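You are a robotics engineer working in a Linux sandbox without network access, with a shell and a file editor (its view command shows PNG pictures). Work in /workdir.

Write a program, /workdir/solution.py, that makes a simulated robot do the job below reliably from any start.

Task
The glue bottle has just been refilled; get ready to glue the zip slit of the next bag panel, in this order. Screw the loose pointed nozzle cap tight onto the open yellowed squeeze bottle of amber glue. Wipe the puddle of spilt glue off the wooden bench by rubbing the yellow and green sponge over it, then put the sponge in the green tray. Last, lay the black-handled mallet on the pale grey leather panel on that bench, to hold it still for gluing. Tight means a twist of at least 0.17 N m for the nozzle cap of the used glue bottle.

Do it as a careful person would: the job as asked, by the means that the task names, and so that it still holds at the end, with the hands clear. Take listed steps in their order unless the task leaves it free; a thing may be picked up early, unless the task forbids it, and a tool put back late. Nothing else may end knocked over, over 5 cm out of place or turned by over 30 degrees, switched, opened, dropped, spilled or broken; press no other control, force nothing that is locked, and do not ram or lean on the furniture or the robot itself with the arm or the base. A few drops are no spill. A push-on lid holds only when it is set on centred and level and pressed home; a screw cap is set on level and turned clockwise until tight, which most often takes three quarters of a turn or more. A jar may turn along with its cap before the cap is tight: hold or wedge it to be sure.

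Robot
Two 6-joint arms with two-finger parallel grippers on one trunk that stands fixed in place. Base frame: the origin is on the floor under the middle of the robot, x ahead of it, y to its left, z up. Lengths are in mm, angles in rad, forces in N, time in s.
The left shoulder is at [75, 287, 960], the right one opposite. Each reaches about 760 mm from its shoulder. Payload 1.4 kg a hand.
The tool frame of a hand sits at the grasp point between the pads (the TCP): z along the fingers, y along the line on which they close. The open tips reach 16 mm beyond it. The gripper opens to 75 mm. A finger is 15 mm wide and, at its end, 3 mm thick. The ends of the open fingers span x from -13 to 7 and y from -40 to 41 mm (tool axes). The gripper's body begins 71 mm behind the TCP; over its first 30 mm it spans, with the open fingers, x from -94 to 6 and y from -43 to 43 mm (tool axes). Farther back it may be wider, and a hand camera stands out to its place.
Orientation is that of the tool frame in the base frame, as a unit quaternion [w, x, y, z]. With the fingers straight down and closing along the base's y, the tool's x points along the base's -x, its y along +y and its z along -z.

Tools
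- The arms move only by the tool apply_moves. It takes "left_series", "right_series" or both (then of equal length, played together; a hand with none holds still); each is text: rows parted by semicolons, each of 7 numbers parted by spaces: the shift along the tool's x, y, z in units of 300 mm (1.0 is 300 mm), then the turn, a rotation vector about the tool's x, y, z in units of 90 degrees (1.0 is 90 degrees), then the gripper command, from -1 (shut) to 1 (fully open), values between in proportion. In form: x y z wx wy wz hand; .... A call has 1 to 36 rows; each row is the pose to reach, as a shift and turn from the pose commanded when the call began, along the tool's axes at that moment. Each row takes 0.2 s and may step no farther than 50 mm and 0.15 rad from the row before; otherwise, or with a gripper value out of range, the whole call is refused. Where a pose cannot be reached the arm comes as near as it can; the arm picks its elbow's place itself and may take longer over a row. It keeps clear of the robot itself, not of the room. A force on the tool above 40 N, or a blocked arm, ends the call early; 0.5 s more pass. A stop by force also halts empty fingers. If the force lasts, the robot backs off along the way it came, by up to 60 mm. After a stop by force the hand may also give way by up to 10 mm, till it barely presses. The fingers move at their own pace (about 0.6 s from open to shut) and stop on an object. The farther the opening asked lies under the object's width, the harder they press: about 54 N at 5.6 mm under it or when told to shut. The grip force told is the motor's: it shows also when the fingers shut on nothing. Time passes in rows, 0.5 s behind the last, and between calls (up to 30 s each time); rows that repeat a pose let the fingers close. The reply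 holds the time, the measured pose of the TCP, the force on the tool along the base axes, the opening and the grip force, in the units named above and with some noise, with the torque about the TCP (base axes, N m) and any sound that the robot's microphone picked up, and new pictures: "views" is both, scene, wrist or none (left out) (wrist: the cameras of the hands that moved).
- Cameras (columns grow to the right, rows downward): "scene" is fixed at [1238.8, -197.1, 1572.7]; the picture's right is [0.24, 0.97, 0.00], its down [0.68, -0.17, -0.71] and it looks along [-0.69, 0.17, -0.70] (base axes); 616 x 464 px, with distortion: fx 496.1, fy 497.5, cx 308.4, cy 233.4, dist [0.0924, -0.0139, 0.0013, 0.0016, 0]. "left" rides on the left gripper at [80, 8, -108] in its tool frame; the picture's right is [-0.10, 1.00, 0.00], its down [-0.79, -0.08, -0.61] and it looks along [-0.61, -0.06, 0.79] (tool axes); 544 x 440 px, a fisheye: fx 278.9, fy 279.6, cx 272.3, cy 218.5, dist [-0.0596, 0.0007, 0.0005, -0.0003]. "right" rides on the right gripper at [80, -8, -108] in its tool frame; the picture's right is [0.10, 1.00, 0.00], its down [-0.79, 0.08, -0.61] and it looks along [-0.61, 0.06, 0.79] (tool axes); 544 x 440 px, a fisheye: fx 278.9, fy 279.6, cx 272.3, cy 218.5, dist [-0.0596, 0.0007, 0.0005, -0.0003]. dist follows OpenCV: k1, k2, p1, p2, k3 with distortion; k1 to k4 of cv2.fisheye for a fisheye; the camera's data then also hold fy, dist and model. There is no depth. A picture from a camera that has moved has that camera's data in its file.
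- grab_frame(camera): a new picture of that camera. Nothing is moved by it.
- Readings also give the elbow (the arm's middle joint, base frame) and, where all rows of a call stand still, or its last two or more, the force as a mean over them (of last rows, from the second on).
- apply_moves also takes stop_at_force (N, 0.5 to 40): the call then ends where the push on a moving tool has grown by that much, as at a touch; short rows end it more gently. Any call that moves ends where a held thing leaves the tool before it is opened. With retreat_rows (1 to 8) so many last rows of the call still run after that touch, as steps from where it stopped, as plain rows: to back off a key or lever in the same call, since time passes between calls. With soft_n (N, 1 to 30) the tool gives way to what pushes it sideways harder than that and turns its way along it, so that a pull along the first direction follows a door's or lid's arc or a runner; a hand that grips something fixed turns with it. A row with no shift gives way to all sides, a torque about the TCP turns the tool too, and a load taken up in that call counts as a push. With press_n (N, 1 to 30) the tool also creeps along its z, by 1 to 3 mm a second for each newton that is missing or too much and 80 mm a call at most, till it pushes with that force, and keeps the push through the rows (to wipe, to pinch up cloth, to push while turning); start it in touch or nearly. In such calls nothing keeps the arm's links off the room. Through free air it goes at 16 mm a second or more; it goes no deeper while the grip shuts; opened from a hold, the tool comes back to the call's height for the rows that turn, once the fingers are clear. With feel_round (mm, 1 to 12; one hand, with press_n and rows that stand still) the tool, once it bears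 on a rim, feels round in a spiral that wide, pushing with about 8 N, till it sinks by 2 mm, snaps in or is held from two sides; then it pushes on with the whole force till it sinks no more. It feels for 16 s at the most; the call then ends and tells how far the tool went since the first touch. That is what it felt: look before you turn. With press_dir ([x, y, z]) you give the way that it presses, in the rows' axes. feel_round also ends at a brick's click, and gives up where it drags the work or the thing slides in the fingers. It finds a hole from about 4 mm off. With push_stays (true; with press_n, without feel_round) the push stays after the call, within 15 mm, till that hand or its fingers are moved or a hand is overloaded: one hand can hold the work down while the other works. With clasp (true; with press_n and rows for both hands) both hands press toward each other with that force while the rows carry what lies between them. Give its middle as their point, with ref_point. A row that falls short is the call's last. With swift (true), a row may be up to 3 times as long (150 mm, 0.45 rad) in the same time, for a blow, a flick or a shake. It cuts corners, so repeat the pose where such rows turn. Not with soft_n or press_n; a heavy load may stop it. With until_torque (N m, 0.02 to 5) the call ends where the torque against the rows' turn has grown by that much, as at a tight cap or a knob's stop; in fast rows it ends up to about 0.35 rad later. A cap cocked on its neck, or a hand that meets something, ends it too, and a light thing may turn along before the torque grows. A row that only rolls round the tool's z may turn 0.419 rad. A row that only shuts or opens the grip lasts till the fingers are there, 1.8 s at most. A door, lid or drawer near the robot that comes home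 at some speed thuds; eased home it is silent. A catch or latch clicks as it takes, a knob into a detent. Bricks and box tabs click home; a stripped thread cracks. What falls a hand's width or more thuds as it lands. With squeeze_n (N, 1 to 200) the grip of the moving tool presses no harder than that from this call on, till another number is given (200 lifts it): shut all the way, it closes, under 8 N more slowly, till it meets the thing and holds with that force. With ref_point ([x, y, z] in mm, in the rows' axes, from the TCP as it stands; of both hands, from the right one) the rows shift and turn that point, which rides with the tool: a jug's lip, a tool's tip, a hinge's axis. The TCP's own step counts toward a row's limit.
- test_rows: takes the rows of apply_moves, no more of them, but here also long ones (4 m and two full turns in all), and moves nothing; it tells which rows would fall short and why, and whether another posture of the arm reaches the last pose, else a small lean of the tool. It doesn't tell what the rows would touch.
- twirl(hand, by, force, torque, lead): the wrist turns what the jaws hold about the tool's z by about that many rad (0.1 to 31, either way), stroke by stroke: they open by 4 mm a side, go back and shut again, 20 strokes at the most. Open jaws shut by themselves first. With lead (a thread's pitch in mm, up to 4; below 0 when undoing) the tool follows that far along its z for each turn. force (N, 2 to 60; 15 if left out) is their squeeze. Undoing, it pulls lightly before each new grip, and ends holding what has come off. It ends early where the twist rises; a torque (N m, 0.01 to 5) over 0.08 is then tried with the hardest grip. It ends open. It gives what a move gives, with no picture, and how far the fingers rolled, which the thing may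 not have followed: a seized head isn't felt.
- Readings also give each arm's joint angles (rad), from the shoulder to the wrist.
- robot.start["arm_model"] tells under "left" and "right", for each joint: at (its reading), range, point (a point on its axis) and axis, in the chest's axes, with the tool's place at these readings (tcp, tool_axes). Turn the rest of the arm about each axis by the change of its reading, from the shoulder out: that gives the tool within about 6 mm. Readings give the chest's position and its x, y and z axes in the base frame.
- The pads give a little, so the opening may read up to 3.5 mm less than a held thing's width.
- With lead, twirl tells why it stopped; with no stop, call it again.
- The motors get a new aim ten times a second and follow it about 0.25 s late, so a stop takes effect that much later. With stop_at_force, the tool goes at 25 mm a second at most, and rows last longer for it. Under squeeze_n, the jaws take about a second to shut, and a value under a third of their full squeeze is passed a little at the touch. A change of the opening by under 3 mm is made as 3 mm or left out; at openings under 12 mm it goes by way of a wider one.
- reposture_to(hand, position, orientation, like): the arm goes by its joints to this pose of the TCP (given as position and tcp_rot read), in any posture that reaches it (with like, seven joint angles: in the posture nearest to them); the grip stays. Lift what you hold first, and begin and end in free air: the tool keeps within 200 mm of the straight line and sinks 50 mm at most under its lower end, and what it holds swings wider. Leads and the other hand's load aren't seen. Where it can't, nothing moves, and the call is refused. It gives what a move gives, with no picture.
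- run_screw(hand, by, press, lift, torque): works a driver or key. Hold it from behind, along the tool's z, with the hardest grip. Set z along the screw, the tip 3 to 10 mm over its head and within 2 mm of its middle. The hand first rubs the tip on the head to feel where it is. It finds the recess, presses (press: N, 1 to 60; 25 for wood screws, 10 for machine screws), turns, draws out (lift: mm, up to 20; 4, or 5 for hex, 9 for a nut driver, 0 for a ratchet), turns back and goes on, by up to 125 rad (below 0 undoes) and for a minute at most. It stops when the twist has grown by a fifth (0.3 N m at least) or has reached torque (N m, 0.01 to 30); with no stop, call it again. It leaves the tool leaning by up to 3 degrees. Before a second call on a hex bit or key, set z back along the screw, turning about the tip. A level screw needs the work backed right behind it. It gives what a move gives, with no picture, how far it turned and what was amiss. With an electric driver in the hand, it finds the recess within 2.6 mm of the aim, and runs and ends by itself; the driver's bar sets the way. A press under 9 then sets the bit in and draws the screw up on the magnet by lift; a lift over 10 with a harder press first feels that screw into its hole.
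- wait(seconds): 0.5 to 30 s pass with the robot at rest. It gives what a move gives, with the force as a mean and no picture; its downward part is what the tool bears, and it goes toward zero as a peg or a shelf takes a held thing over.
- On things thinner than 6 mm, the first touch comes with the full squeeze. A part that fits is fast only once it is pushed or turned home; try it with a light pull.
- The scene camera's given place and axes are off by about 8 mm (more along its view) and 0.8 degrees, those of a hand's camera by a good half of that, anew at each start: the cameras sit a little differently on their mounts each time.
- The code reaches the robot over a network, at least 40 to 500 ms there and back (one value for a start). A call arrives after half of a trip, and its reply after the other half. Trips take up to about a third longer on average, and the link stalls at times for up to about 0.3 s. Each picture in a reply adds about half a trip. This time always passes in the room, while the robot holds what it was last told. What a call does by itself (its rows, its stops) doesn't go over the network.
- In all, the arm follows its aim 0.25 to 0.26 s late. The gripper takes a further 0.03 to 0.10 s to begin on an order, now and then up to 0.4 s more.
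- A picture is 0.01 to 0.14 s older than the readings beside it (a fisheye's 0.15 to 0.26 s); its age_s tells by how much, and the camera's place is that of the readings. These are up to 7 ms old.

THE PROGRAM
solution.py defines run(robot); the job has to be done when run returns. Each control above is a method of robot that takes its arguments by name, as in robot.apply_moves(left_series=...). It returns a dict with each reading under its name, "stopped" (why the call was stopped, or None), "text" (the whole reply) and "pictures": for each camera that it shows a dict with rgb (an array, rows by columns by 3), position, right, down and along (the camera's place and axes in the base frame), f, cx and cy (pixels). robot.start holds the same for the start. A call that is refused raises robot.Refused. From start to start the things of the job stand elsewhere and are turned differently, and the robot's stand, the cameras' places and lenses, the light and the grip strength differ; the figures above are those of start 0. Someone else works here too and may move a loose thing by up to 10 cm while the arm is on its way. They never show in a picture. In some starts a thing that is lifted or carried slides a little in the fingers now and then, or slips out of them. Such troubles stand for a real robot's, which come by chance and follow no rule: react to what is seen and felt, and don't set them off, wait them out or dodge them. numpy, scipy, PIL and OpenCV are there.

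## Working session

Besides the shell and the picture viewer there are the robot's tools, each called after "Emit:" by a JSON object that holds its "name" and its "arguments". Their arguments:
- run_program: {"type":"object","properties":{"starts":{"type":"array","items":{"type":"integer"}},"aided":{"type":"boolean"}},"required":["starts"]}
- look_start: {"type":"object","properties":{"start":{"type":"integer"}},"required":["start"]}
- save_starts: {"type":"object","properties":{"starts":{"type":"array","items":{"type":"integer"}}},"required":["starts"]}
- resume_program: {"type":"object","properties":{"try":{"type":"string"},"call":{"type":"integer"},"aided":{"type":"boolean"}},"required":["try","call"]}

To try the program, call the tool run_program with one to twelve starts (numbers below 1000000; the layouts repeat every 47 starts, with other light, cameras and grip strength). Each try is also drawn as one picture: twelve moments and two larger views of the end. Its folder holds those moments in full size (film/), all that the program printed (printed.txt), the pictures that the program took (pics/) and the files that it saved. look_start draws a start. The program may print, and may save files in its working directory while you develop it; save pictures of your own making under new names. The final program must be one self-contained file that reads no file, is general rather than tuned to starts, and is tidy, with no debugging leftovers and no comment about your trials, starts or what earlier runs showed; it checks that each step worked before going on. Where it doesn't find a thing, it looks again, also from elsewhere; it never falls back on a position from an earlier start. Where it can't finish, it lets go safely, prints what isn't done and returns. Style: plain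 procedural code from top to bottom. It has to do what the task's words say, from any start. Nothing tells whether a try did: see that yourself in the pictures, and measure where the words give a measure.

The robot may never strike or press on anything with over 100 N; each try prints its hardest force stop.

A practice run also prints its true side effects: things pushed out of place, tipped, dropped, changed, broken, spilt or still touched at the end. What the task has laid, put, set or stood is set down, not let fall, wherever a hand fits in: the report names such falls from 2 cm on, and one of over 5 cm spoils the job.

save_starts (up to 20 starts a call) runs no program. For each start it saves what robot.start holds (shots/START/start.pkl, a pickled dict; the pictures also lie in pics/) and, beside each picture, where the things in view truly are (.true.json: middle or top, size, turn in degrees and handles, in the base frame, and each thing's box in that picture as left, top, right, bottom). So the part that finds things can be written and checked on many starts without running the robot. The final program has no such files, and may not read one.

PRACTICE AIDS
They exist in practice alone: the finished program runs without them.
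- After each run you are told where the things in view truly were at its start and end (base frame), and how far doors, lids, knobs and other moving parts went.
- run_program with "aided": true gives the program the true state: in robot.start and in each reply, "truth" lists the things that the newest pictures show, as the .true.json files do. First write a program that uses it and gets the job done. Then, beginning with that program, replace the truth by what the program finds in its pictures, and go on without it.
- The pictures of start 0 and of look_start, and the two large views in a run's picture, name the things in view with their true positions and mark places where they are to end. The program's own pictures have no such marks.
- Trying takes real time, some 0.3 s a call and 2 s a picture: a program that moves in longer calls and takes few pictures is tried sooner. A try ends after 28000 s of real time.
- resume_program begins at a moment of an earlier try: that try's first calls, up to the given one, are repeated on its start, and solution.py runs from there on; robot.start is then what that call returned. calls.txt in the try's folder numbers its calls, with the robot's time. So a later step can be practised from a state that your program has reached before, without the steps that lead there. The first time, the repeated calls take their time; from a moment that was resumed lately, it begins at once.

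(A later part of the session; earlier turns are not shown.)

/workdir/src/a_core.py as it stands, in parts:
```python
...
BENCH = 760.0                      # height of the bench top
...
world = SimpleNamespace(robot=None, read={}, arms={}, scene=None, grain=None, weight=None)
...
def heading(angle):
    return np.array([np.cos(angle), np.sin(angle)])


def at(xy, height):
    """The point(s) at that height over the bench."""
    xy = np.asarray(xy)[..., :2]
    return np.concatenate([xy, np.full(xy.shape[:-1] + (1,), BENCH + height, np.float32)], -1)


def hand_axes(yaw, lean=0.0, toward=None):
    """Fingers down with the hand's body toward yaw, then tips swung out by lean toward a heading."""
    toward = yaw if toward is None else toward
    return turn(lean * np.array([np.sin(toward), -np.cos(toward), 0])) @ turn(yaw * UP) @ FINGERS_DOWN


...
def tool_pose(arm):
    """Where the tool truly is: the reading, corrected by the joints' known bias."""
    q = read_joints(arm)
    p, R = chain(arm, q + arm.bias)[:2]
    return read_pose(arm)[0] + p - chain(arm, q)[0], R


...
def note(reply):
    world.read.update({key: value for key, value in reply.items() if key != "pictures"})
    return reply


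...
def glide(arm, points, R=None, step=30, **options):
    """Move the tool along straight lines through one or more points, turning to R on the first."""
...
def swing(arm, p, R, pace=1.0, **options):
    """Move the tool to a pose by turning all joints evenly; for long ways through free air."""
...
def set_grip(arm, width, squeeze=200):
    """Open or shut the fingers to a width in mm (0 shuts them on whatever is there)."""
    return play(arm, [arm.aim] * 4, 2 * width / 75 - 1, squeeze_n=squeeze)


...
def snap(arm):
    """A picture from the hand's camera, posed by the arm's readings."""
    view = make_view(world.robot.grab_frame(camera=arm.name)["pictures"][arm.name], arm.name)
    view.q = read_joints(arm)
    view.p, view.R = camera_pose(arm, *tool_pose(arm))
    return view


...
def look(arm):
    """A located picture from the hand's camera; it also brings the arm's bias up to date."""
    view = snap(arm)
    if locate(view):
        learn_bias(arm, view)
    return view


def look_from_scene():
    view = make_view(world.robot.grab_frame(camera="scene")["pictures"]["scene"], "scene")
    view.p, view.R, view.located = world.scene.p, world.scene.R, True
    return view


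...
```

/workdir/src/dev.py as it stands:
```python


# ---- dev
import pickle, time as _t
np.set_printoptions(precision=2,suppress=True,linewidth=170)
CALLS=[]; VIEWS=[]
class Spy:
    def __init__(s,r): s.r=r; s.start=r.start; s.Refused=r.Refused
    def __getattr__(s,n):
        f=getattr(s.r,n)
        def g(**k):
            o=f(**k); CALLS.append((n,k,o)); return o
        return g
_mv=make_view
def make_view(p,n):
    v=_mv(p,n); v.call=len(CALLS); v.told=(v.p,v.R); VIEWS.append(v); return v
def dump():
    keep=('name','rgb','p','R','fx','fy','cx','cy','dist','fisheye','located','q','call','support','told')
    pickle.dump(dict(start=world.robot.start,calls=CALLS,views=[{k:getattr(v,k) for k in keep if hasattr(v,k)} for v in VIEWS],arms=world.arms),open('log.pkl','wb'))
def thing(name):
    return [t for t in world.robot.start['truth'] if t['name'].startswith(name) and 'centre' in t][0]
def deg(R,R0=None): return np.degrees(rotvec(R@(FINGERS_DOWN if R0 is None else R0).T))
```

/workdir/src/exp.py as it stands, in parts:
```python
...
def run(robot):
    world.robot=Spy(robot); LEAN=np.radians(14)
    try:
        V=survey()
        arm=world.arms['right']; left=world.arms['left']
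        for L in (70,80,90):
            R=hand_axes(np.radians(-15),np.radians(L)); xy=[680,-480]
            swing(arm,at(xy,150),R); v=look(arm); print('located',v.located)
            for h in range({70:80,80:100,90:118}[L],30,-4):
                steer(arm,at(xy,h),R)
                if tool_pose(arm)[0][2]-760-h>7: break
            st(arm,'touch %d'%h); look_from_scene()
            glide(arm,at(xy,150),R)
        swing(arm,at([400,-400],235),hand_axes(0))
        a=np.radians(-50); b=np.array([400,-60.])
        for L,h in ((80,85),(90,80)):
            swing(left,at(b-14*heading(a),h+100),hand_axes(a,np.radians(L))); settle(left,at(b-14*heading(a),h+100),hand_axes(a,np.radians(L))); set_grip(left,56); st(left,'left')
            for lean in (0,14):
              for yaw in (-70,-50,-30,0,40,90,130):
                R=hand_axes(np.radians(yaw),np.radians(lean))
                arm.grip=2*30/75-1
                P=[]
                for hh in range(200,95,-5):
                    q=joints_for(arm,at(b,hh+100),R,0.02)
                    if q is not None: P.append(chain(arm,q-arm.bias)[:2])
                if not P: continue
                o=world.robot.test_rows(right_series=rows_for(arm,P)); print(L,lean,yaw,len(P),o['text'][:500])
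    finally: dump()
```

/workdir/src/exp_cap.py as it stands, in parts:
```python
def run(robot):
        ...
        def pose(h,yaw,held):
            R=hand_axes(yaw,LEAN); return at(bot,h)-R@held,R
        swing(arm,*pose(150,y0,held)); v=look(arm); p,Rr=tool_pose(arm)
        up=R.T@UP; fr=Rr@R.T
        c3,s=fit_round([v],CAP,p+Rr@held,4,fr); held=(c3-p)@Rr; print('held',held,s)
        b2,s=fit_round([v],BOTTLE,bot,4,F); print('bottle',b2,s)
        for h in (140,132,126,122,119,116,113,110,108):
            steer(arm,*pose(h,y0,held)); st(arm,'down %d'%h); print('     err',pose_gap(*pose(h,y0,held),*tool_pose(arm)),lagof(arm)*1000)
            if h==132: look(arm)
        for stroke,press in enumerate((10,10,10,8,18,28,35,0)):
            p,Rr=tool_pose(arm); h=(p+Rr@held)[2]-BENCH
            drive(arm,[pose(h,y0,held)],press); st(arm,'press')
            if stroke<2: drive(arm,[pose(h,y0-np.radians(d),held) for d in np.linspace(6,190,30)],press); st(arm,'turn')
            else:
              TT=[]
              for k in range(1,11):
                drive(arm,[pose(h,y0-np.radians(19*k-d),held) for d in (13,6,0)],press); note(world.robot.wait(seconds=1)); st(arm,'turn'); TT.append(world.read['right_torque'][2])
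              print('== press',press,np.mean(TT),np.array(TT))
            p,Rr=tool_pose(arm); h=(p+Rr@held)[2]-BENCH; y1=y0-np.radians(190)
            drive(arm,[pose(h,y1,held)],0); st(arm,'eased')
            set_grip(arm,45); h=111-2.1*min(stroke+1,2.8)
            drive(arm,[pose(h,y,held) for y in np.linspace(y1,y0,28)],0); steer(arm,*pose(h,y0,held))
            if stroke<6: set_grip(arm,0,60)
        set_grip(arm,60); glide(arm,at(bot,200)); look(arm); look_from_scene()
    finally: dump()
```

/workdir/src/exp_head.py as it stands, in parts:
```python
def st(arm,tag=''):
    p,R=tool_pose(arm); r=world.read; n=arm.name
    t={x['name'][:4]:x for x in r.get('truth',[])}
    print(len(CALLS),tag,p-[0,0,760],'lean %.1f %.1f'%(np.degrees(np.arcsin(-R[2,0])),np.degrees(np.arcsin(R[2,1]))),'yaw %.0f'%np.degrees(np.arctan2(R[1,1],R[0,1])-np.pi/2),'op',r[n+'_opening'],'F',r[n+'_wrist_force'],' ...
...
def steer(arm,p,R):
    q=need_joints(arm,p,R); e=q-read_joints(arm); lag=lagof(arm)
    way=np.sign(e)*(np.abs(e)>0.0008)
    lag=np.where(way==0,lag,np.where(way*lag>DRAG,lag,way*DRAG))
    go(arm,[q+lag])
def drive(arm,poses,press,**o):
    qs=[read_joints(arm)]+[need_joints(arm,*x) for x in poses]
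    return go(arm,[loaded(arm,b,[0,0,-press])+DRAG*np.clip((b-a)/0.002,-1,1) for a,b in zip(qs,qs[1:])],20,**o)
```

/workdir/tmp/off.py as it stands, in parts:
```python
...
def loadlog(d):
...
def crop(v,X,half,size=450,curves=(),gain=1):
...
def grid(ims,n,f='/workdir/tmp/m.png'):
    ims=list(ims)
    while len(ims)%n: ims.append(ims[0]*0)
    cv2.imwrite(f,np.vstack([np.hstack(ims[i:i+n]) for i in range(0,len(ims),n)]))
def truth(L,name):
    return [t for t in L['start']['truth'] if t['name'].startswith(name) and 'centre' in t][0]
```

Emit:
{"name": "run_program", "arguments": {"starts": [3], "aided": true}}

```text
start 3: the program crashed; ended at 61 s after 48 calls; force stops 0; side effects: sponge was laid on the spill, not wiped over it; picture: runs/013_start3/film.png
truly, at the start (base frame, mm): used glue bottle middle [403.0, -237.0, 819.0], turned 91.0 degrees; sponge middle [451.0, 107.0, 776.0]; tray for finished tags top [515.0, 328.0, 763.0], turned 165.0 degrees; two-faced mallet middle [691.0, -289.0, 772.0], turned 128.0 degrees; top panel of the left pile middle [650.0, -36.0, 763.0], its own corners [[611.0, 78.0, 764.0], [549.0, -103.0, 762.0], [674.0, -146.0, 763.0], [736.0, 36.0, 762.0]], 100% lying open; nozzle cap of the used glue bottle middle [440.0, -360.0, 793.0], turned -90.0 degrees; tray for finished tags middle [515.0, 328.0, 772.0], turned 165.0 degrees
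truly, at the end (base frame, mm): used glue bottle middle [403.0, -237.0, 819.0], turned 91.0 degrees; sponge middle [451.0, 107.0, 776.0]; tray for finished tags top [515.0, 328.0, 763.0], turned 165.0 degrees; two-faced mallet middle [691.0, -289.0, 772.0], turned 128.0 degrees; top panel of the left pile middle [650.0, -36.0, 763.0], its own corners [[611.0, 78.0, 764.0], [549.0, -103.0, 762.0], [674.0, -146.0, 763.0], [736.0, 36.0, 762.0]], 100% lying open; blunt bone folder middle [770.0, -629.0, 763.0], turned -78.0 degrees; tray for finished tags middle [515.0, 328.0, 772.0], turned 165.0 degrees; nozzle cap of the used glue bottle middle [440.0, -360.0, 793.0], turned -90.0 degrees; crepe rubber block middle [690.0, -770.0, 769.0], turned -70.0 degrees; nozzle cap of the new glue bottle middle [650.0, -850.0, 898.0], turned -70.0 degrees; glue brush middle [485.0, -776.0, 765.0], turned -87.0 degrees; new glue bottle middle [650.0, -850.0, 819.0], turned -70.0 degrees; pencil middle [730.0, 360.0, 764.0], turned -80.0 degrees
located True
23 touch 48 [ 681.52 -479.97   55.25] lean 70.5 -0.0 yaw -15 op 75.0 F [-6.4, 1.3, 5.9] T [0.28, 0.7, -0.01] None (403, -237, 819, 91, 0) (650, -850, 898, -70, 0)
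located True
35 touch 72 [ 681.98 -480.52   80.07] lean 80.8 0.0 yaw -15 op 75.0 F [-6.8, 1.3, 5.5] T [0.13, 0.5, 0.0] None (403, -237, 819, 91, 0) (650, -850, 898, -70, 0)
located False
46 touch 94 [ 682.11 -479.58  103.86] lean 88.8 -0.1 yaw -15 op 75.0 F [-3.7, 1.2, 5.7] T [0.18, 0.5, 0.04] None (403, -237, 819, 91, 0) (650, -850, 898, -70, 0)
Traceback (most recent call last):
  File "solution.py", line 609, in run
    swing(arm,at([400,-400],235),hand_axes(0))
    ~~~~~^^^^^^^^^^^^^^^^^^^^^^^^^^^^^^^^^^^^^
  File "solution.py", line 322, in swing
    q0, q1 = read_joints(arm), need_joints(arm, p, R)
                               ~~~~~~~~~~~^^^^^^^^^^^
  File "solution.py", line 307, in need_joints
    raise Trouble(f"the {arm.name} hand cannot reach {np.round(p)}")
<run_path>.Trouble: the right hand cannot reach [ 400. -400.  995.]
```

```bash
cd /workdir; cat runs/013_start3/printed.txt | cut -c1-420
```

```text
located True
23 touch 48 [ 681.52 -479.97   55.25] lean 70.5 -0.0 yaw -15 op 75.0 F [-6.4, 1.3, 5.9] T [0.28, 0.7, -0.01] None (403, -237, 819, 91, 0) (650, -850, 898, -70, 0)
located True
35 touch 72 [ 681.98 -480.52   80.07] lean 80.8 0.0 yaw -15 op 75.0 F [-6.8, 1.3, 5.5] T [0.13, 0.5, 0.0] None (403, -237, 819, 91, 0) (650, -850, 898, -70, 0)
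located False
46 touch 94 [ 682.11 -479.58  103.86] lean 88.8 -0.1 yaw -15 op 75.0 F [-3.7, 1.2, 5.7] T [0.18, 0.5, 0.04] None (403, -237, 819, 91, 0) (650, -850, 898, -70, 0)
Traceback (most recent call last):
  File "solution.py", line 609, in run
    swing(arm,at([400,-400],235),hand_axes(0))
    ~~~~~^^^^^^^^^^^^^^^^^^^^^^^^^^^^^^^^^^^^^
  File "solution.py", line 322, in swing
    q0, q1 = read_joints(arm), need_joints(arm, p, R)
                               ~~~~~~~~~~~^^^^^^^^^^^
  File "solution.py", line 307, in need_joints
    raise Trouble(f"the {arm.name} hand cannot reach {np.round(p)}")
<run_path>.Trouble: the right hand cannot reach [ 400. -400.  995.]
```

```bash
cd /workdir; python3 - <<'E'
s=open('src/exp.py').read()
a=s.index("        for L in (70,80,90)"); b=s.index("        a=np.radians(-50)")
s=s[:a]+s[b:]
s=s.replace("((80,85),(90,80))","((78,80),(70,62))").replace("h+100","h+40").replace("hh+100","hh+40").replace("b=np.array([400,-60.])","b=np.array([380,-90.])").replace("range(200,95,-5)","range(170,90,-5)")
open('src/exp.py','w').write(s)
E
cat src/a_core.py src/b_see.py src/dev.py src/exp_head.py src/exp.py > solution.py
```

```text
(no output)
```

Emit:
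{"name": "run_program", "arguments": {"starts": [2], "aided": true}}

```text
start 2: the program ran to its end; ended at 57 s after 50 calls; force stops 0; side effects: sponge was laid on the spill, not wiped over it; picture: runs/014_start2/film.png
truly, at the start (base frame, mm): used glue bottle middle [542.0, -230.0, 819.0], turned 33.0 degrees; sponge middle [535.0, 203.0, 776.0]; tray for finished tags top [561.0, 402.0, 763.0], turned -161.0 degrees; two-faced mallet middle [798.0, -305.0, 772.0], turned 117.0 degrees; top panel of the left pile middle [700.0, 14.0, 763.0], its own corners [[661.0, 128.0, 764.0], [599.0, -53.0, 762.0], [724.0, -96.0, 763.0], [786.0, 86.0, 762.0]], 100% lying open; nozzle cap of the used glue bottle middle [490.0, -310.0, 793.0], turned -90.0 degrees; glue brush middle [535.0, -726.0, 765.0], turned -87.0 degrees; tray for finished tags middle [561.0, 402.0, 772.0], turned -161.0 degrees
truly, at the end (base frame, mm): used glue bottle middle [542.0, -230.0, 819.0], turned 33.0 degrees; sponge middle [535.0, 203.0, 776.0]; tray for finished tags top [561.0, 402.0, 763.0], turned -161.0 degrees; two-faced mallet middle [798.0, -305.0, 772.0], turned 117.0 degrees; top panel of the left pile middle [700.0, 14.0, 763.0], its own corners [[661.0, 128.0, 764.0], [599.0, -53.0, 762.0], [724.0, -96.0, 763.0], [786.0, 86.0, 762.0]], 100% lying open; nozzle cap of the used glue bottle middle [490.0, -310.0, 793.0], turned -90.0 degrees; glue brush middle [535.0, -726.0, 765.0], turned -87.0 degrees; lid of the glue pot middle [560.0, -800.0, 818.0], turned -90.0 degrees; glue pot middle [560.0, -800.0, 791.0], turned -90.0 degrees
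18 left [371.82 -81.22 122.62] lean 78.2 0.0 yaw -50 op 56.0 F [-0.2, -0.8, -0.6] T [0.02, 0.0, 0.0] None (542, -230, 819, 33, 0) (490, -310, 793, -90, 0)
78 0 -70 16 every row is in reach
78 0 -50 16 every row is in reach
78 0 -30 16 every row is in reach
78 0 0 16 every row is in reach
78 0 40 16 every row is in reach
78 0 90 16 every row is in reach
78 0 130 16 every row is in reach
78 14 -70 16 every row is in reach
78 14 -50 16 every row is in reach
78 14 -30 16 every row is in reach
78 14 0 16 every row is in reach
78 14 40 16 every row is in reach
78 14 90 16 every row is in reach
78 14 130 16 every row is in reach
36 left [371.42 -78.67 102.23] lean 69.9 0.0 yaw -50 op 56.0 F [-1.0, 1.5, -1.4] T [-0.06, -0.02, 0.03] None (542, -230, 819, 33, 0) (490, -310, 793, -90, 0)
70 0 -70 16 every row is in reach
70 0 -50 16 every row is in reach
70 0 -30 16 every row is in reach
70 0 0 16 every row is in reach
70 0 40 16 every row is in reach
70 0 90 16 every row is in reach
70 0 130 16 every row is in reach
70 14 -70 16 right hand would fall short: row 5 (row 5: the arm would meet the other arm; short by 4.0 mm and 0.0 rad; another posture of the arm reaches the last pose)
70 14 -50 16 right hand would fall short: row 2, 3, 4, 5, 6, 7, 8, 9, 10, 11, 12, 13, 14, 15, 16 (row 2: the arm would meet the other arm; short by 3.0 mm and 0.0 rad; no clear posture reaches the last pose from here; it does with the tool turned by [-0.157, 0.209, -0.052] rad about the base axes)
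70 14 -30 16 every row is in reach
70 14 0 16 every row is in reach
70 14 40 16 every row is in reach
70 14 90 16 every row is in reach
70 14 130 16 every row is in reach
```

```bash
cd /workdir; cat runs/014_start2/printed.txt | cut -c1-330
```

```text
18 left [371.82 -81.22 122.62] lean 78.2 0.0 yaw -50 op 56.0 F [-0.2, -0.8, -0.6] T [0.02, 0.0, 0.0] None (542, -230, 819, 33, 0) (490, -310, 793, -90, 0)
78 0 -70 16 every row is in reach
78 0 -50 16 every row is in reach
78 0 -30 16 every row is in reach
78 0 0 16 every row is in reach
78 0 40 16 every row is in reach
78 0 90 16 every row is in reach
78 0 130 16 every row is in reach
78 14 -70 16 every row is in reach
78 14 -50 16 every row is in reach
78 14 -30 16 every row is in reach
78 14 0 16 every row is in reach
78 14 40 16 every row is in reach
78 14 90 16 every row is in reach
78 14 130 16 every row is in reach
36 left [371.42 -78.67 102.23] lean 69.9 0.0 yaw -50 op 56.0 F [-1.0, 1.5, -1.4] T [-0.06, -0.02, 0.03] None (542, -230, 819, 33, 0) (490, -310, 793, -90, 0)
70 0 -70 16 every row is in reach
70 0 -50 16 every row is in reach
70 0 -30 16 every row is in reach
70 0 0 16 every row is in reach
70 0 40 16 every row is in reach
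70 0 90 16 every row is in reach
70 0 130 16 every row is in reach
70 14 -70 16 right hand would fall short: row 5 (row 5: the arm would meet the other arm; short by 4.0 mm and 0.0 rad; another posture of the arm reaches the last pose)
70 14 -50 16 right hand would fall short: row 2, 3, 4, 5, 6, 7, 8, 9, 10, 11, 12, 13, 14, 15, 16 (row 2: the arm would meet the other arm; short by 3.0 mm and 0.0 rad; no clear posture reaches the last pose from here; it does with the tool turned by [-0.157, 0.209, -0.052] rad about the base axes)
70 14 -30 16 every row is in reach
70 14 0 16 every row is in reach
70 14 40 16 every row is in reach
70 14 90 16 every row is in reach
70 14 130 16 every row is in reach
```

```bash
cd /workdir; python3 - <<'E'
s=open('src/exp_cap.py').read()
a=s.index("        for stroke,press in"); b=s.index("        set_grip(arm,60)")
s=s[:a]+'''        for stroke in range(2):
            p,Rr=tool_pose(arm); h=(p+Rr@held)[2]-BENCH; y1=y0-np.radians(190)
            drive(arm,[pose(h,y0,held)],12)
            drive(arm,[pose(h,y0-np.radians(d),held) for d in np.linspace(6,190,30)],12); st(arm,'turn')
            h-=2.1
            drive(arm,[pose(h,y1,held)],0); st(arm,'eased')
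            set_grip(arm,45)
            if stroke==0:
                drive(arm,[pose(h,y,held) for y in np.linspace(y1,y0,28)],0); steer(arm,*pose(h,y0,held)); set_grip(arm,0,60)
        hd=np.radians(-55); LEAN=0; held=np.array([-2,0,19.]); ya=hd+np.radians(20)
        glide(arm,*pose(h,ya,held)); steer(arm,*pose(h,ya,held)); look(arm); steer(arm,*pose(h,ya,held)); set_grip(arm,0,60); st(arm,'regrip')
        RL=hand_axes(hd,np.radians(78))
        swing(left,at(bot[:2]-150*heading(hd),200),hand_axes(hd,np.radians(50))); v=look(left); print(v.located)
        swing(left,at(bot[:2]-100*heading(hd),120),RL); v=look(left); print(v.located)
        for u,hh in ((70,95),(45,85),(25,83),(16,83),(16,83)):
            steer(left,at(bot[:2]-u*heading(hd),hh),RL); st(left,'left')
        set_grip(left,0,20); st(left,'hold'); look(arm); look_from_scene(); snap(left)
        for stroke in range(7):
            drive(arm,[pose(h,ya,held)],5)
            for k in range(1,6):
                drive(arm,[pose(h,ya-np.radians(8*k-d),held) for d in (4,0)],5); note(world.robot.wait(seconds=0.5)); st(arm,'turn'); print('     L',world.read['left_wrist_force'],world.read['left_torque'],[l for l in CALLS[-2][2]['text'].split('\\n') if not l.startswith(('left_','right','chest','time_s'))])
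                if world.read['right_torque'][2]>0.7: break
            if stroke==0: look_from_scene(); look(arm)
            if world.read['right_torque'][2]>0.7: break
            h-=0.4
            drive(arm,[pose(h,ya-np.radians(40),held)],0)
            set_grip(arm,40); drive(arm,[pose(h,ya-np.radians(d),held) for d in np.linspace(34,0,6)],0); set_grip(arm,0,60)
        p,Rr=tool_pose(arm); drive(arm,[(p,Rr)],0); set_grip(arm,45); st(arm,'open')
        set_grip(left,75); glide(left,at(bot[:2]-100*heading(hd),120)); st(left,'away')
'''+s[b:]
open('src/exp.py','w').write(s)
E
cat src/a_core.py src/b_see.py src/dev.py src/exp_head.py src/exp.py > solution.py
```

```text
(no output)
```

Emit:
{"name": "run_program", "arguments": {"starts": [3], "aided": true}}

```text
start 3: the program ran to its end; ended at 222 s after 145 calls; force stops 0; side effects: sponge was laid on the spill, not wiped over it; picture: runs/015_start3/film.png
truly, at the start (base frame, mm): used glue bottle middle [403.0, -237.0, 819.0], turned 91.0 degrees; sponge middle [451.0, 107.0, 776.0]; tray for finished tags top [515.0, 328.0, 763.0], turned 165.0 degrees; two-faced mallet middle [691.0, -289.0, 772.0], turned 128.0 degrees; top panel of the left pile middle [650.0, -36.0, 763.0], its own corners [[611.0, 78.0, 764.0], [549.0, -103.0, 762.0], [674.0, -146.0, 763.0], [736.0, 36.0, 762.0]], 100% lying open; nozzle cap of the used glue bottle middle [440.0, -360.0, 793.0], turned -90.0 degrees; tray for finished tags middle [515.0, 328.0, 772.0], turned 165.0 degrees
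truly, at the end (base frame, mm): used glue bottle middle [402.0, -241.0, 819.0], turned 87.0 degrees; sponge middle [451.0, 107.0, 776.0]; tray for finished tags top [515.0, 328.0, 763.0], turned 165.0 degrees; two-faced mallet middle [691.0, -289.0, 772.0], turned 128.0 degrees; top panel of the left pile middle [650.0, -36.0, 763.0], its own corners [[611.0, 78.0, 764.0], [549.0, -103.0, 762.0], [674.0, -146.0, 763.0], [736.0, 36.0, 762.0]], 100% lying open; nozzle cap of the used glue bottle middle [402.0, -241.0, 898.0], turned -148.0 degrees
] None (403, -239, 819, 90, 1) (404, -239, 899, -79, 1)
     L [-1.1, 1.4, 2.0] [0.08, -0.06, -0.01] []
109 turn [ 405.21 -234.83  124.91] lean 0.2 -0.2 yaw -59 op 30.2 F [2.9, -0.5, 4.4] T [-0.06, -0.04, 0.1] None (403, -239, 819, 90, 1) (404, -239, 899, -86, 1)
     L [-1.5, 0.7, 2.9] [0.08, -0.03, 0.0] []
111 turn [ 405.63 -234.79  124.86] lean 0.4 -0.1 yaw -67 op 30.2 F [3.0, -0.6, 5.5] T [-0.08, 0.05, 0.13] None (403, -239, 819, 90, 1) (404, -239, 898, -94, 1)
     L [-2.2, 1.8, 2.3] [0.12, -0.06, -0.02] []
113 turn [ 405.99 -234.76  124.79] lean 0.4 -0.1 yaw -75 op 30.2 F [3.9, 0.2, 5.2] T [-0.1, 0.04, 0.02] None (403, -239, 819, 90, 1) (404, -239, 898, -103, 1)
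     L [-1.7, 1.6, 2.4] [0.14, -0.06, 0.01] []
120 turn [ 404.24 -235.34  124.67] lean 0.2 -0.1 yaw -43 op 30.5 F [3.4, 1.0, 6.2] T [-0.05, 0.07, 0.05] None (403, -239, 819, 90, 0) (404, -239, 898, -110, 0)
     L [-1.1, 1.9, 1.7] [0.16, -0.06, 0.04] []
122 turn [ 404.82 -235.05  124.49] lean 0.2 -0.3 yaw -51 op 30.5 F [2.5, 0.3, 4.5] T [0.01, -0.07, 0.09] None (403, -239, 819, 90, 1) (404, -239, 898, -118, 1)
     L [-0.9, 1.3, 2.0] [0.11, 0.0, -0.03] []
124 turn [ 405.03 -235.25  124.3 ] lean 0.1 -0.2 yaw -58 op 30.5 F [4.0, -1.1, 5.2] T [-0.03, 0.01, 0.17] None (403, -239, 819, 90, 0) (404, -239, 898, -125, 0)
     L [-1.0, 1.7, 1.8] [0.04, -0.14, -0.07] []
126 turn [ 405.35 -234.83  124.23] lean 0.2 0.0 yaw -65 op 30.2 F [3.0, -0.5, 5.3] T [-0.03, 0.04, 0.28] None (403, -240, 819, 90, 0) (404, -239, 898, -133, 0)
     L [-1.2, 2.2, 0.8] [0.04, -0.08, -0.11] []
128 turn [ 405.5  -234.79  124.09] lean 0.4 0.2 yaw -73 op 30.2 F [4.6, -0.4, 5.9] T [0.0, 0.02, 0.37] None (403, -240, 819, 90, 0) (403, -239, 898, -140, 0)
     L [-1.3, 3.1, 1.3] [0.07, -0.12, -0.14] []
135 turn [ 403.27 -235.56  124.76] lean 0.2 -0.3 yaw -41 op 30.0 F [2.9, -0.4, 5.5] T [0.07, -0.02, 0.36] None (403, -240, 819, 89, 0) (403, -240, 898, -146, 0)
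     L [-0.9, 2.5, 1.5] [0.04, -0.07, -0.18] []
137 turn [ 401.79 -236.14  124.55] lean 0.3 -0.4 yaw -46 op 30.2 F [3.1, -2.4, 5.8] T [0.18, -0.1, 0.78] None (401, -240, 819, 85, 0) (401, -240, 898, -150, 0)
     L [-0.6, 2.9, 0.7] [-0.01, -0.03, -0.6] []
139 open [ 401.69 -235.74  124.95] lean 0.3 -0.2 yaw -46 op 45.1 F [-1.3, 0.3, -0.4] T [0.01, -0.02, 0.03] None (402, -241, 819, 87, 1) (403, -240, 898, -148, 1)
141 away [ 350.31 -151.74  112.28] lean 77.0 0.0 yaw -55 op 74.8 F [1.8, -2.4, -2.2] T [0.05, 0.0, -0.07] None (402, -241, 819, 87, 0) (402, -241, 898, -148, 0)
```

```bash
cd /workdir; cat runs/015_start3/printed.txt | cut -c1-200 | sed -e ':a;N;$!ba;s/\n     L/ L/g' | sed 's/ None / /; s/, /,/g' | tail -n +37
```

```text
     err [ 0.26  0.3  -3.43 -0.17  0.81  0.33] [ -1.17  26.12  10.66 -15.46  -1.86  -4.31]
43 turn [ 405.32 -229.13  127.15] lean 14.2 -0.5 yaw -84 op 30.5 F [-1.2,-0.7,12.1] T [0.02,-0.03,0.05] (403,-237,819,90,0) (403,-237,902,-154,0)
44 eased [ 405.79 -228.72  128.96] lean 14.2 -0.1 yaw -84 op 30.5 F [4.2,0.5,-0.1] T [-0.02,0.05,0.02] (403,-237,819,90,0) (403,-237,902,-154,0)
50 turn [ 404.76 -229.93  124.84] lean 14.1 -0.6 yaw -84 op 30.2 F [-0.6,-0.7,12.0] T [0.08,0.0,0.07] (403,-237,819,88,0) (403,-237,900,16,1)
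51 eased [ 405.03 -228.61  126.55] lean 14.3 -0.0 yaw -84 op 30.2 F [3.5,0.0,0.8] T [-0.01,0.05,0.03] (403,-237,819,88,1) (402,-236,900,15,1)
57 regrip [ 404.47 -233.67  126.14] lean -0.2 -0.1 yaw -35 op 30.0 F [-3.8,-0.1,0.4] T [-0.01,-0.04,-0.07] (404,-237,819,89,0) (404,-237,900,16,0)
True
True
62 left [ 365.39 -175.88   93.29] lean 77.7 0.1 yaw -55 op 75.0 F [-0.7,3.2,2.4] T [0.04,0.07,-0.07] (404,-237,819,89,0) (404,-237,900,16,0)
63 left [ 380.44 -198.53   85.31] lean 78.1 -0.1 yaw -55 op 75.0 F [-1.5,4.4,2.0] T [-0.08,-0.08,-0.02] (403,-238,819,89,0) (404,-237,900,16,0)
64 left [ 391.89 -214.29   84.01] lean 78.3 -0.1 yaw -55 op 75.0 F [-1.9,4.9,2.3] T [-0.1,-0.1,0.03] (403,-238,819,89,0) (404,-237,900,16,0)
65 left [ 397.11 -221.96   84.59] lean 78.2 0.1 yaw -55 op 75.0 F [-2.9,3.5,2.1] T [-0.07,-0.02,-0.01] (403,-238,819,89,0) (404,-237,900,16,0)
66 left [ 397.09 -222.13   82.69] lean 78.0 -0.1 yaw -55 op 75.0 F [-2.1,3.0,3.0] T [0.07,0.03,0.0] (404,-238,819,89,0) (404,-237,900,16,0)
67 hold [ 398.95 -220.89   81.99] lean 78.0 -0.0 yaw -55 op 58.8 F [-2.5,3.5,2.2] T [0.04,-0.03,0.04] (402,-238,819,89,1) (403,-238,900,16,1)
73 turn [ 403.43 -234.72  125.43] lean -0.1 -0.2 yaw -42 op 30.0 F [3.8,0.0,5.2] T [-0.08,0.06,0.06] (402,-238,819,89,1) (402,-238,900,8,1) L [-2.2,3.3,2.2] [0.12,-0.1,0.05] []
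75 turn [ 403.8  -234.72  125.26] lean -0.1 -0.3 yaw -51 op 30.0 F [3.8,-0.1,5.9] T [-0.03,0.06,0.1] (402,-238,819,89,1) (402,-238,899,0,1) L [-1.6,2.4,2.4] [0.1,-0.09,0.03] []
77 turn [ 404.48 -234.49  125.22] lean -0.1 -0.3 yaw -59 op 30.0 F [3.7,-0.1,4.9] T [-0.02,0.01,0.12] (402,-239,819,89,1) (403,-238,899,-8,1) L [-1.8,2.0,2.3] [0.09,-0.07,0.07] []
79 turn [ 404.9  -234.43  125.1 ] lean 0.2 -0.1 yaw -67 op 30.0 F [3.7,-0.2,6.3] T [-0.03,0.04,0.07] (402,-239,819,89,1) (402,-238,899,-16,1) L [-2.3,2.8,1.4] [0.12,-0.08,0.07] []
81 turn [ 405.53 -233.95  125.07] lean 0.2 -0.1 yaw -74 op 30.0 F [3.8,0.2,5.0] T [-0.08,0.04,0.09] (402,-239,819,89,1) (403,-238,899,-24,1) L [-2.5,2.4,2.1] [0.09,-0.04,0.04] []
90 turn [ 404.23 -235.24  125.28] lean 0.3 -0.3 yaw -43 op 30.2 F [2.1,-0.1,3.6] T [0.0,0.05,0.1] (402,-239,819,89,1) (403,-238,899,-31,1) L [-1.5,2.1,2.4] [0.16,-0.06,0.04] []
92 turn [ 404.61 -235.55  125.18] lean 0.1 -0.1 yaw -50 op 30.2 F [3.3,-0.3,4.1] T [-0.07,0.01,0.06] (402,-239,819,89,1) (403,-239,899,-39,1) L [-1.4,3.0,2.1] [0.09,-0.04,0.01] []
94 turn [ 405.02 -235.34  125.11] lean 0.3 -0.1 yaw -59 op 30.2 F [3.8,-0.1,5.7] T [-0.07,0.05,0.07] (403,-239,819,89,1) (403,-239,899,-47,1) L [-1.8,3.2,1.7] [0.1,-0.05,0.01] []
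96 turn [ 405.43 -235.3   124.95] lean 0.3 -0.2 yaw -67 op 30.2 F [3.6,0.0,5.2] T [-0.06,0.01,0.07] (403,-239,819,89,1) (403,-239,899,-55,1) L [-1.9,1.9,1.7] [0.12,-0.02,0.01] []
98 turn [ 405.79 -235.17  124.49] lean 0.3 -0.1 yaw -75 op 30.2 F [4.0,-0.3,5.1] T [-0.12,0.03,0.11] (403,-239,819,89,1) (403,-239,899,-63,1) L [-1.4,2.6,2.3] [0.15,-0.05,0.0] []
105 turn [ 404.53 -235.03  124.97] lean 0.1 -0.3 yaw -42 op 30.2 F [3.4,0.4,5.2] T [-0.02,-0.04,0.09] (403,-239,819,90,1) (404,-239,899,-70,1) L [-1.5,2.3,2.3] [0.11,-0.01,-0.01] []
107 turn [ 404.71 -235.04  124.79] lean 0.2 -0.2 yaw -51 op 30.2 F [2.7,-0.2,4.7] T [-0.03,0.04,0.08] (403,-239,819,90,1) (404,-239,899,-79,1) L [-1.1,1.4,2.0] [0.08,-0.06,-0.01] []
109 turn [ 405.21 -234.83  124.91] lean 0.2 -0.2 yaw -59 op 30.2 F [2.9,-0.5,4.4] T [-0.06,-0.04,0.1] (403,-239,819,90,1) (404,-239,899,-86,1) L [-1.5,0.7,2.9] [0.08,-0.03,0.0] []
111 turn [ 405.63 -234.79  124.86] lean 0.4 -0.1 yaw -67 op 30.2 F [3.0,-0.6,5.5] T [-0.08,0.05,0.13] (403,-239,819,90,1) (404,-239,898,-94,1) L [-2.2,1.8,2.3] [0.12,-0.06,-0.02] []
113 turn [ 405.99 -234.76  124.79] lean 0.4 -0.1 yaw -75 op 30.2 F [3.9,0.2,5.2] T [-0.1,0.04,0.02] (403,-239,819,90,1) (404,-239,898,-103,1) L [-1.7,1.6,2.4] [0.14,-0.06,0.01] []
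120 turn [ 404.24 -235.34  124.67] lean 0.2 -0.1 yaw -43 op 30.5 F [3.4,1.0,6.2] T [-0.05,0.07,0.05] (403,-239,819,90,0) (404,-239,898,-110,0) L [-1.1,1.9,1.7] [0.16,-0.06,0.04] []
122 turn [ 404.82 -235.05  124.49] lean 0.2 -0.3 yaw -51 op 30.5 F [2.5,0.3,4.5] T [0.01,-0.07,0.09] (403,-239,819,90,1) (404,-239,898,-118,1) L [-0.9,1.3,2.0] [0.11,0.0,-0.03] []
124 turn [ 405.03 -235.25  124.3 ] lean 0.1 -0.2 yaw -58 op 30.5 F [4.0,-1.1,5.2] T [-0.03,0.01,0.17] (403,-239,819,90,0) (404,-239,898,-125,0) L [-1.0,1.7,1.8] [0.04,-0.14,-0.07] []
126 turn [ 405.35 -234.83  124.23] lean 0.2 0.0 yaw -65 op 30.2 F [3.0,-0.5,5.3] T [-0.03,0.04,0.28] (403,-240,819,90,0) (404,-239,898,-133,0) L [-1.2,2.2,0.8] [0.04,-0.08,-0.11] []
128 turn [ 405.5  -234.79  124.09] lean 0.4 0.2 yaw -73 op 30.2 F [4.6,-0.4,5.9] T [0.0,0.02,0.37] (403,-240,819,90,0) (403,-239,898,-140,0) L [-1.3,3.1,1.3] [0.07,-0.12,-0.14] []
135 turn [ 403.27 -235.56  124.76] lean 0.2 -0.3 yaw -41 op 30.0 F [2.9,-0.4,5.5] T [0.07,-0.02,0.36] (403,-240,819,89,0) (403,-240,898,-146,0) L [-0.9,2.5,1.5] [0.04,-0.07,-0.18] []
137 turn [ 401.79 -236.14  124.55] lean 0.3 -0.4 yaw -46 op 30.2 F [3.1,-2.4,5.8] T [0.18,-0.1,0.78] (401,-240,819,85,0) (401,-240,898,-150,0) L [-0.6,2.9,0.7] [-0.01,-0.03,-0.6] []
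139 open [ 401.69 -235.74  124.95] lean 0.3 -0.2 yaw -46 op 45.1 F [-1.3,0.3,-0.4] T [0.01,-0.02,0.03] (402,-241,819,87,1) (403,-240,898,-148,1)
141 away [ 350.31 -151.74  112.28] lean 77.0 0.0 yaw -55 op 74.8 F [1.8,-2.4,-2.2] T [0.05,0.0,-0.07] (402,-241,819,87,0) (402,-241,898,-148,0)
```

```bash
cd /workdir; cat > tmp/t15.py <<'E'
exec(open('/workdir/tmp/off.py').read())
L=loadlog('015_start3')
print([(v.name,v.call) for v in L['V'] if v.call>56])
b=[405,-235,900]
ims=[]
for v in L['V']:
    if v.call>56 and v.call<90:
        if v.name=='scene': ims.append(crop(v,b,70,440))
        else: ims.append(cv2.resize(v.rgb[:,:,::-1][:,52:492],(440,440)))
grid(ims[:8],4)
E
python3 tmp/t15.py
```

```text
[('left', 59), ('left', 61), ('right', 68), ('scene', 69), ('left', 70), ('scene', 82), ('right', 83), ('right', 144), ('scene', 145)]
```

View /workdir/tmp/m.png

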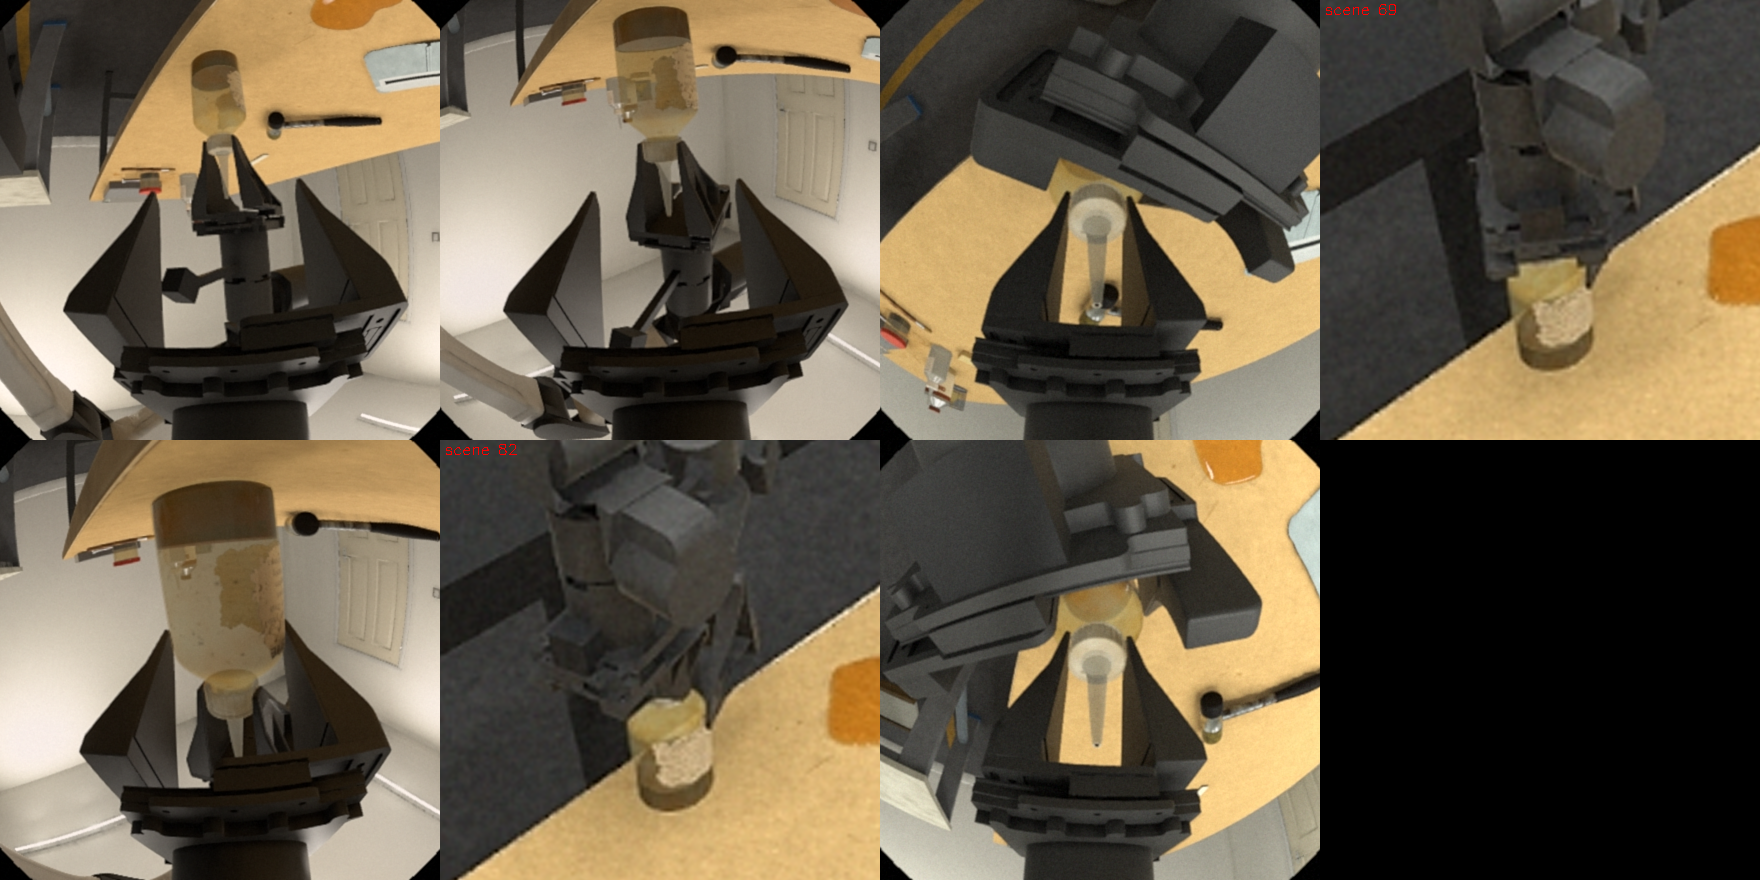

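```bash
cd /workdir; cat > tmp/t14.py <<'E'
exec(open('/workdir/tmp/off.py').read())
sys.path.insert(0,'/workdir/tmp'); import kin
def tr(i,n):
    for c in ('scene','left','right'):
        for t in kin.truth(i,c):
            if t['name'].startswith(n) and 'centre' in t: return t
def pol(p,b): d=np.array(p[:2])-b; return np.hypot(*d),np.degrees(np.arctan2(d[1],d[0]))
w=lambda a:(a+180)%360-180
for i in range(47):
    m=tr(i,'two'); p=tr(i,'top pan'); s=tr(i,'sponge'); t=tr(i,'tray')
    c=np.array(s['corners'])[:,:2]; e=[c[1]-c[0],c[2]-c[1]]; e=max(e,key=np.linalg.norm); sa=np.degrees(np.arctan2(e[1],e[0]))
    rs,bs=pol(s['centre'],[60,300]); rm,bm=pol(m['centre'],[60,-300])
    print(i,'mallet',m['centre'][:2],m['yaw'],'r %.0f b %.0f rel %.0f'%(rm,bm,w(m['yaw']-90-bm)),'| panel',p['centre'][:2],'r %.0f b %.0f'%pol(p['centre'],[60,-300]),'| sponge',s['centre'][:2],'%.0fx%.0f'%tuple(sorted([np.linalg.norm(c[1]-c[0]),np.linalg.norm(c[2]-c[1])])),'r %.0f rel %.0f'%(rs,(sa-bs+90)%180-90),'| tray r %.0f'%pol(t['centre'],[60,300])[0])
E
python3 tmp/t14.py
```

```text
0 mallet [715.0, -285.0] -160.0 r 655 b 1 rel 109 | panel [700.0, 14.0] r 713 b 26 | sponge [460.0, 117.0] 60x90 r 440 rel -20 | tray r 449
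1 mallet [680.0, -264.0] 71.0 r 621 b 3 rel -22 | panel [600.0, 14.0] r 625 b 30 | sponge [437.0, 145.0] 60x90 r 408 rel -5 | tray r 451
2 mallet [798.0, -305.0] 117.0 r 738 b -0 rel 27 | panel [700.0, 14.0] r 713 b 26 | sponge [535.0, 203.0] 60x90 r 485 rel 1 | tray r 511
3 mallet [691.0, -289.0] 128.0 r 631 b 1 rel 37 | panel [650.0, -36.0] r 646 b 24 | sponge [451.0, 107.0] 60x90 r 436 rel 12 | tray r 456Traceback (most recent call last):
  File "/workdir/tmp/t14.py", line 13, in <module>
    print(i,'mallet',m['centre'][:2],m['yaw'],'r %.0f b %.0f rel %.0f'%(rm,bm,w(m['yaw']-90-bm)),'| panel',p['centre'][:2],'r %.0f b %.0f'%pol(p['centre'],[60,-300]),'| sponge',s['centre'][:2],'%.0fx%.0f'%tuple(sorted([np.linalg.norm(c[1]-c[0]),np.linalg.norm(c[2]-c[1])])),'r %.0f rel %.0f'%(rs,(sa-bs+90)%180-90),'| tray r %.0f'%pol(t['centre'],[60,300])[0])
                                                                                                                                                                                                                                                                                                                                               ~^^^^^^^^^^
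TypeError: 'NoneType' object is not subscriptable
```

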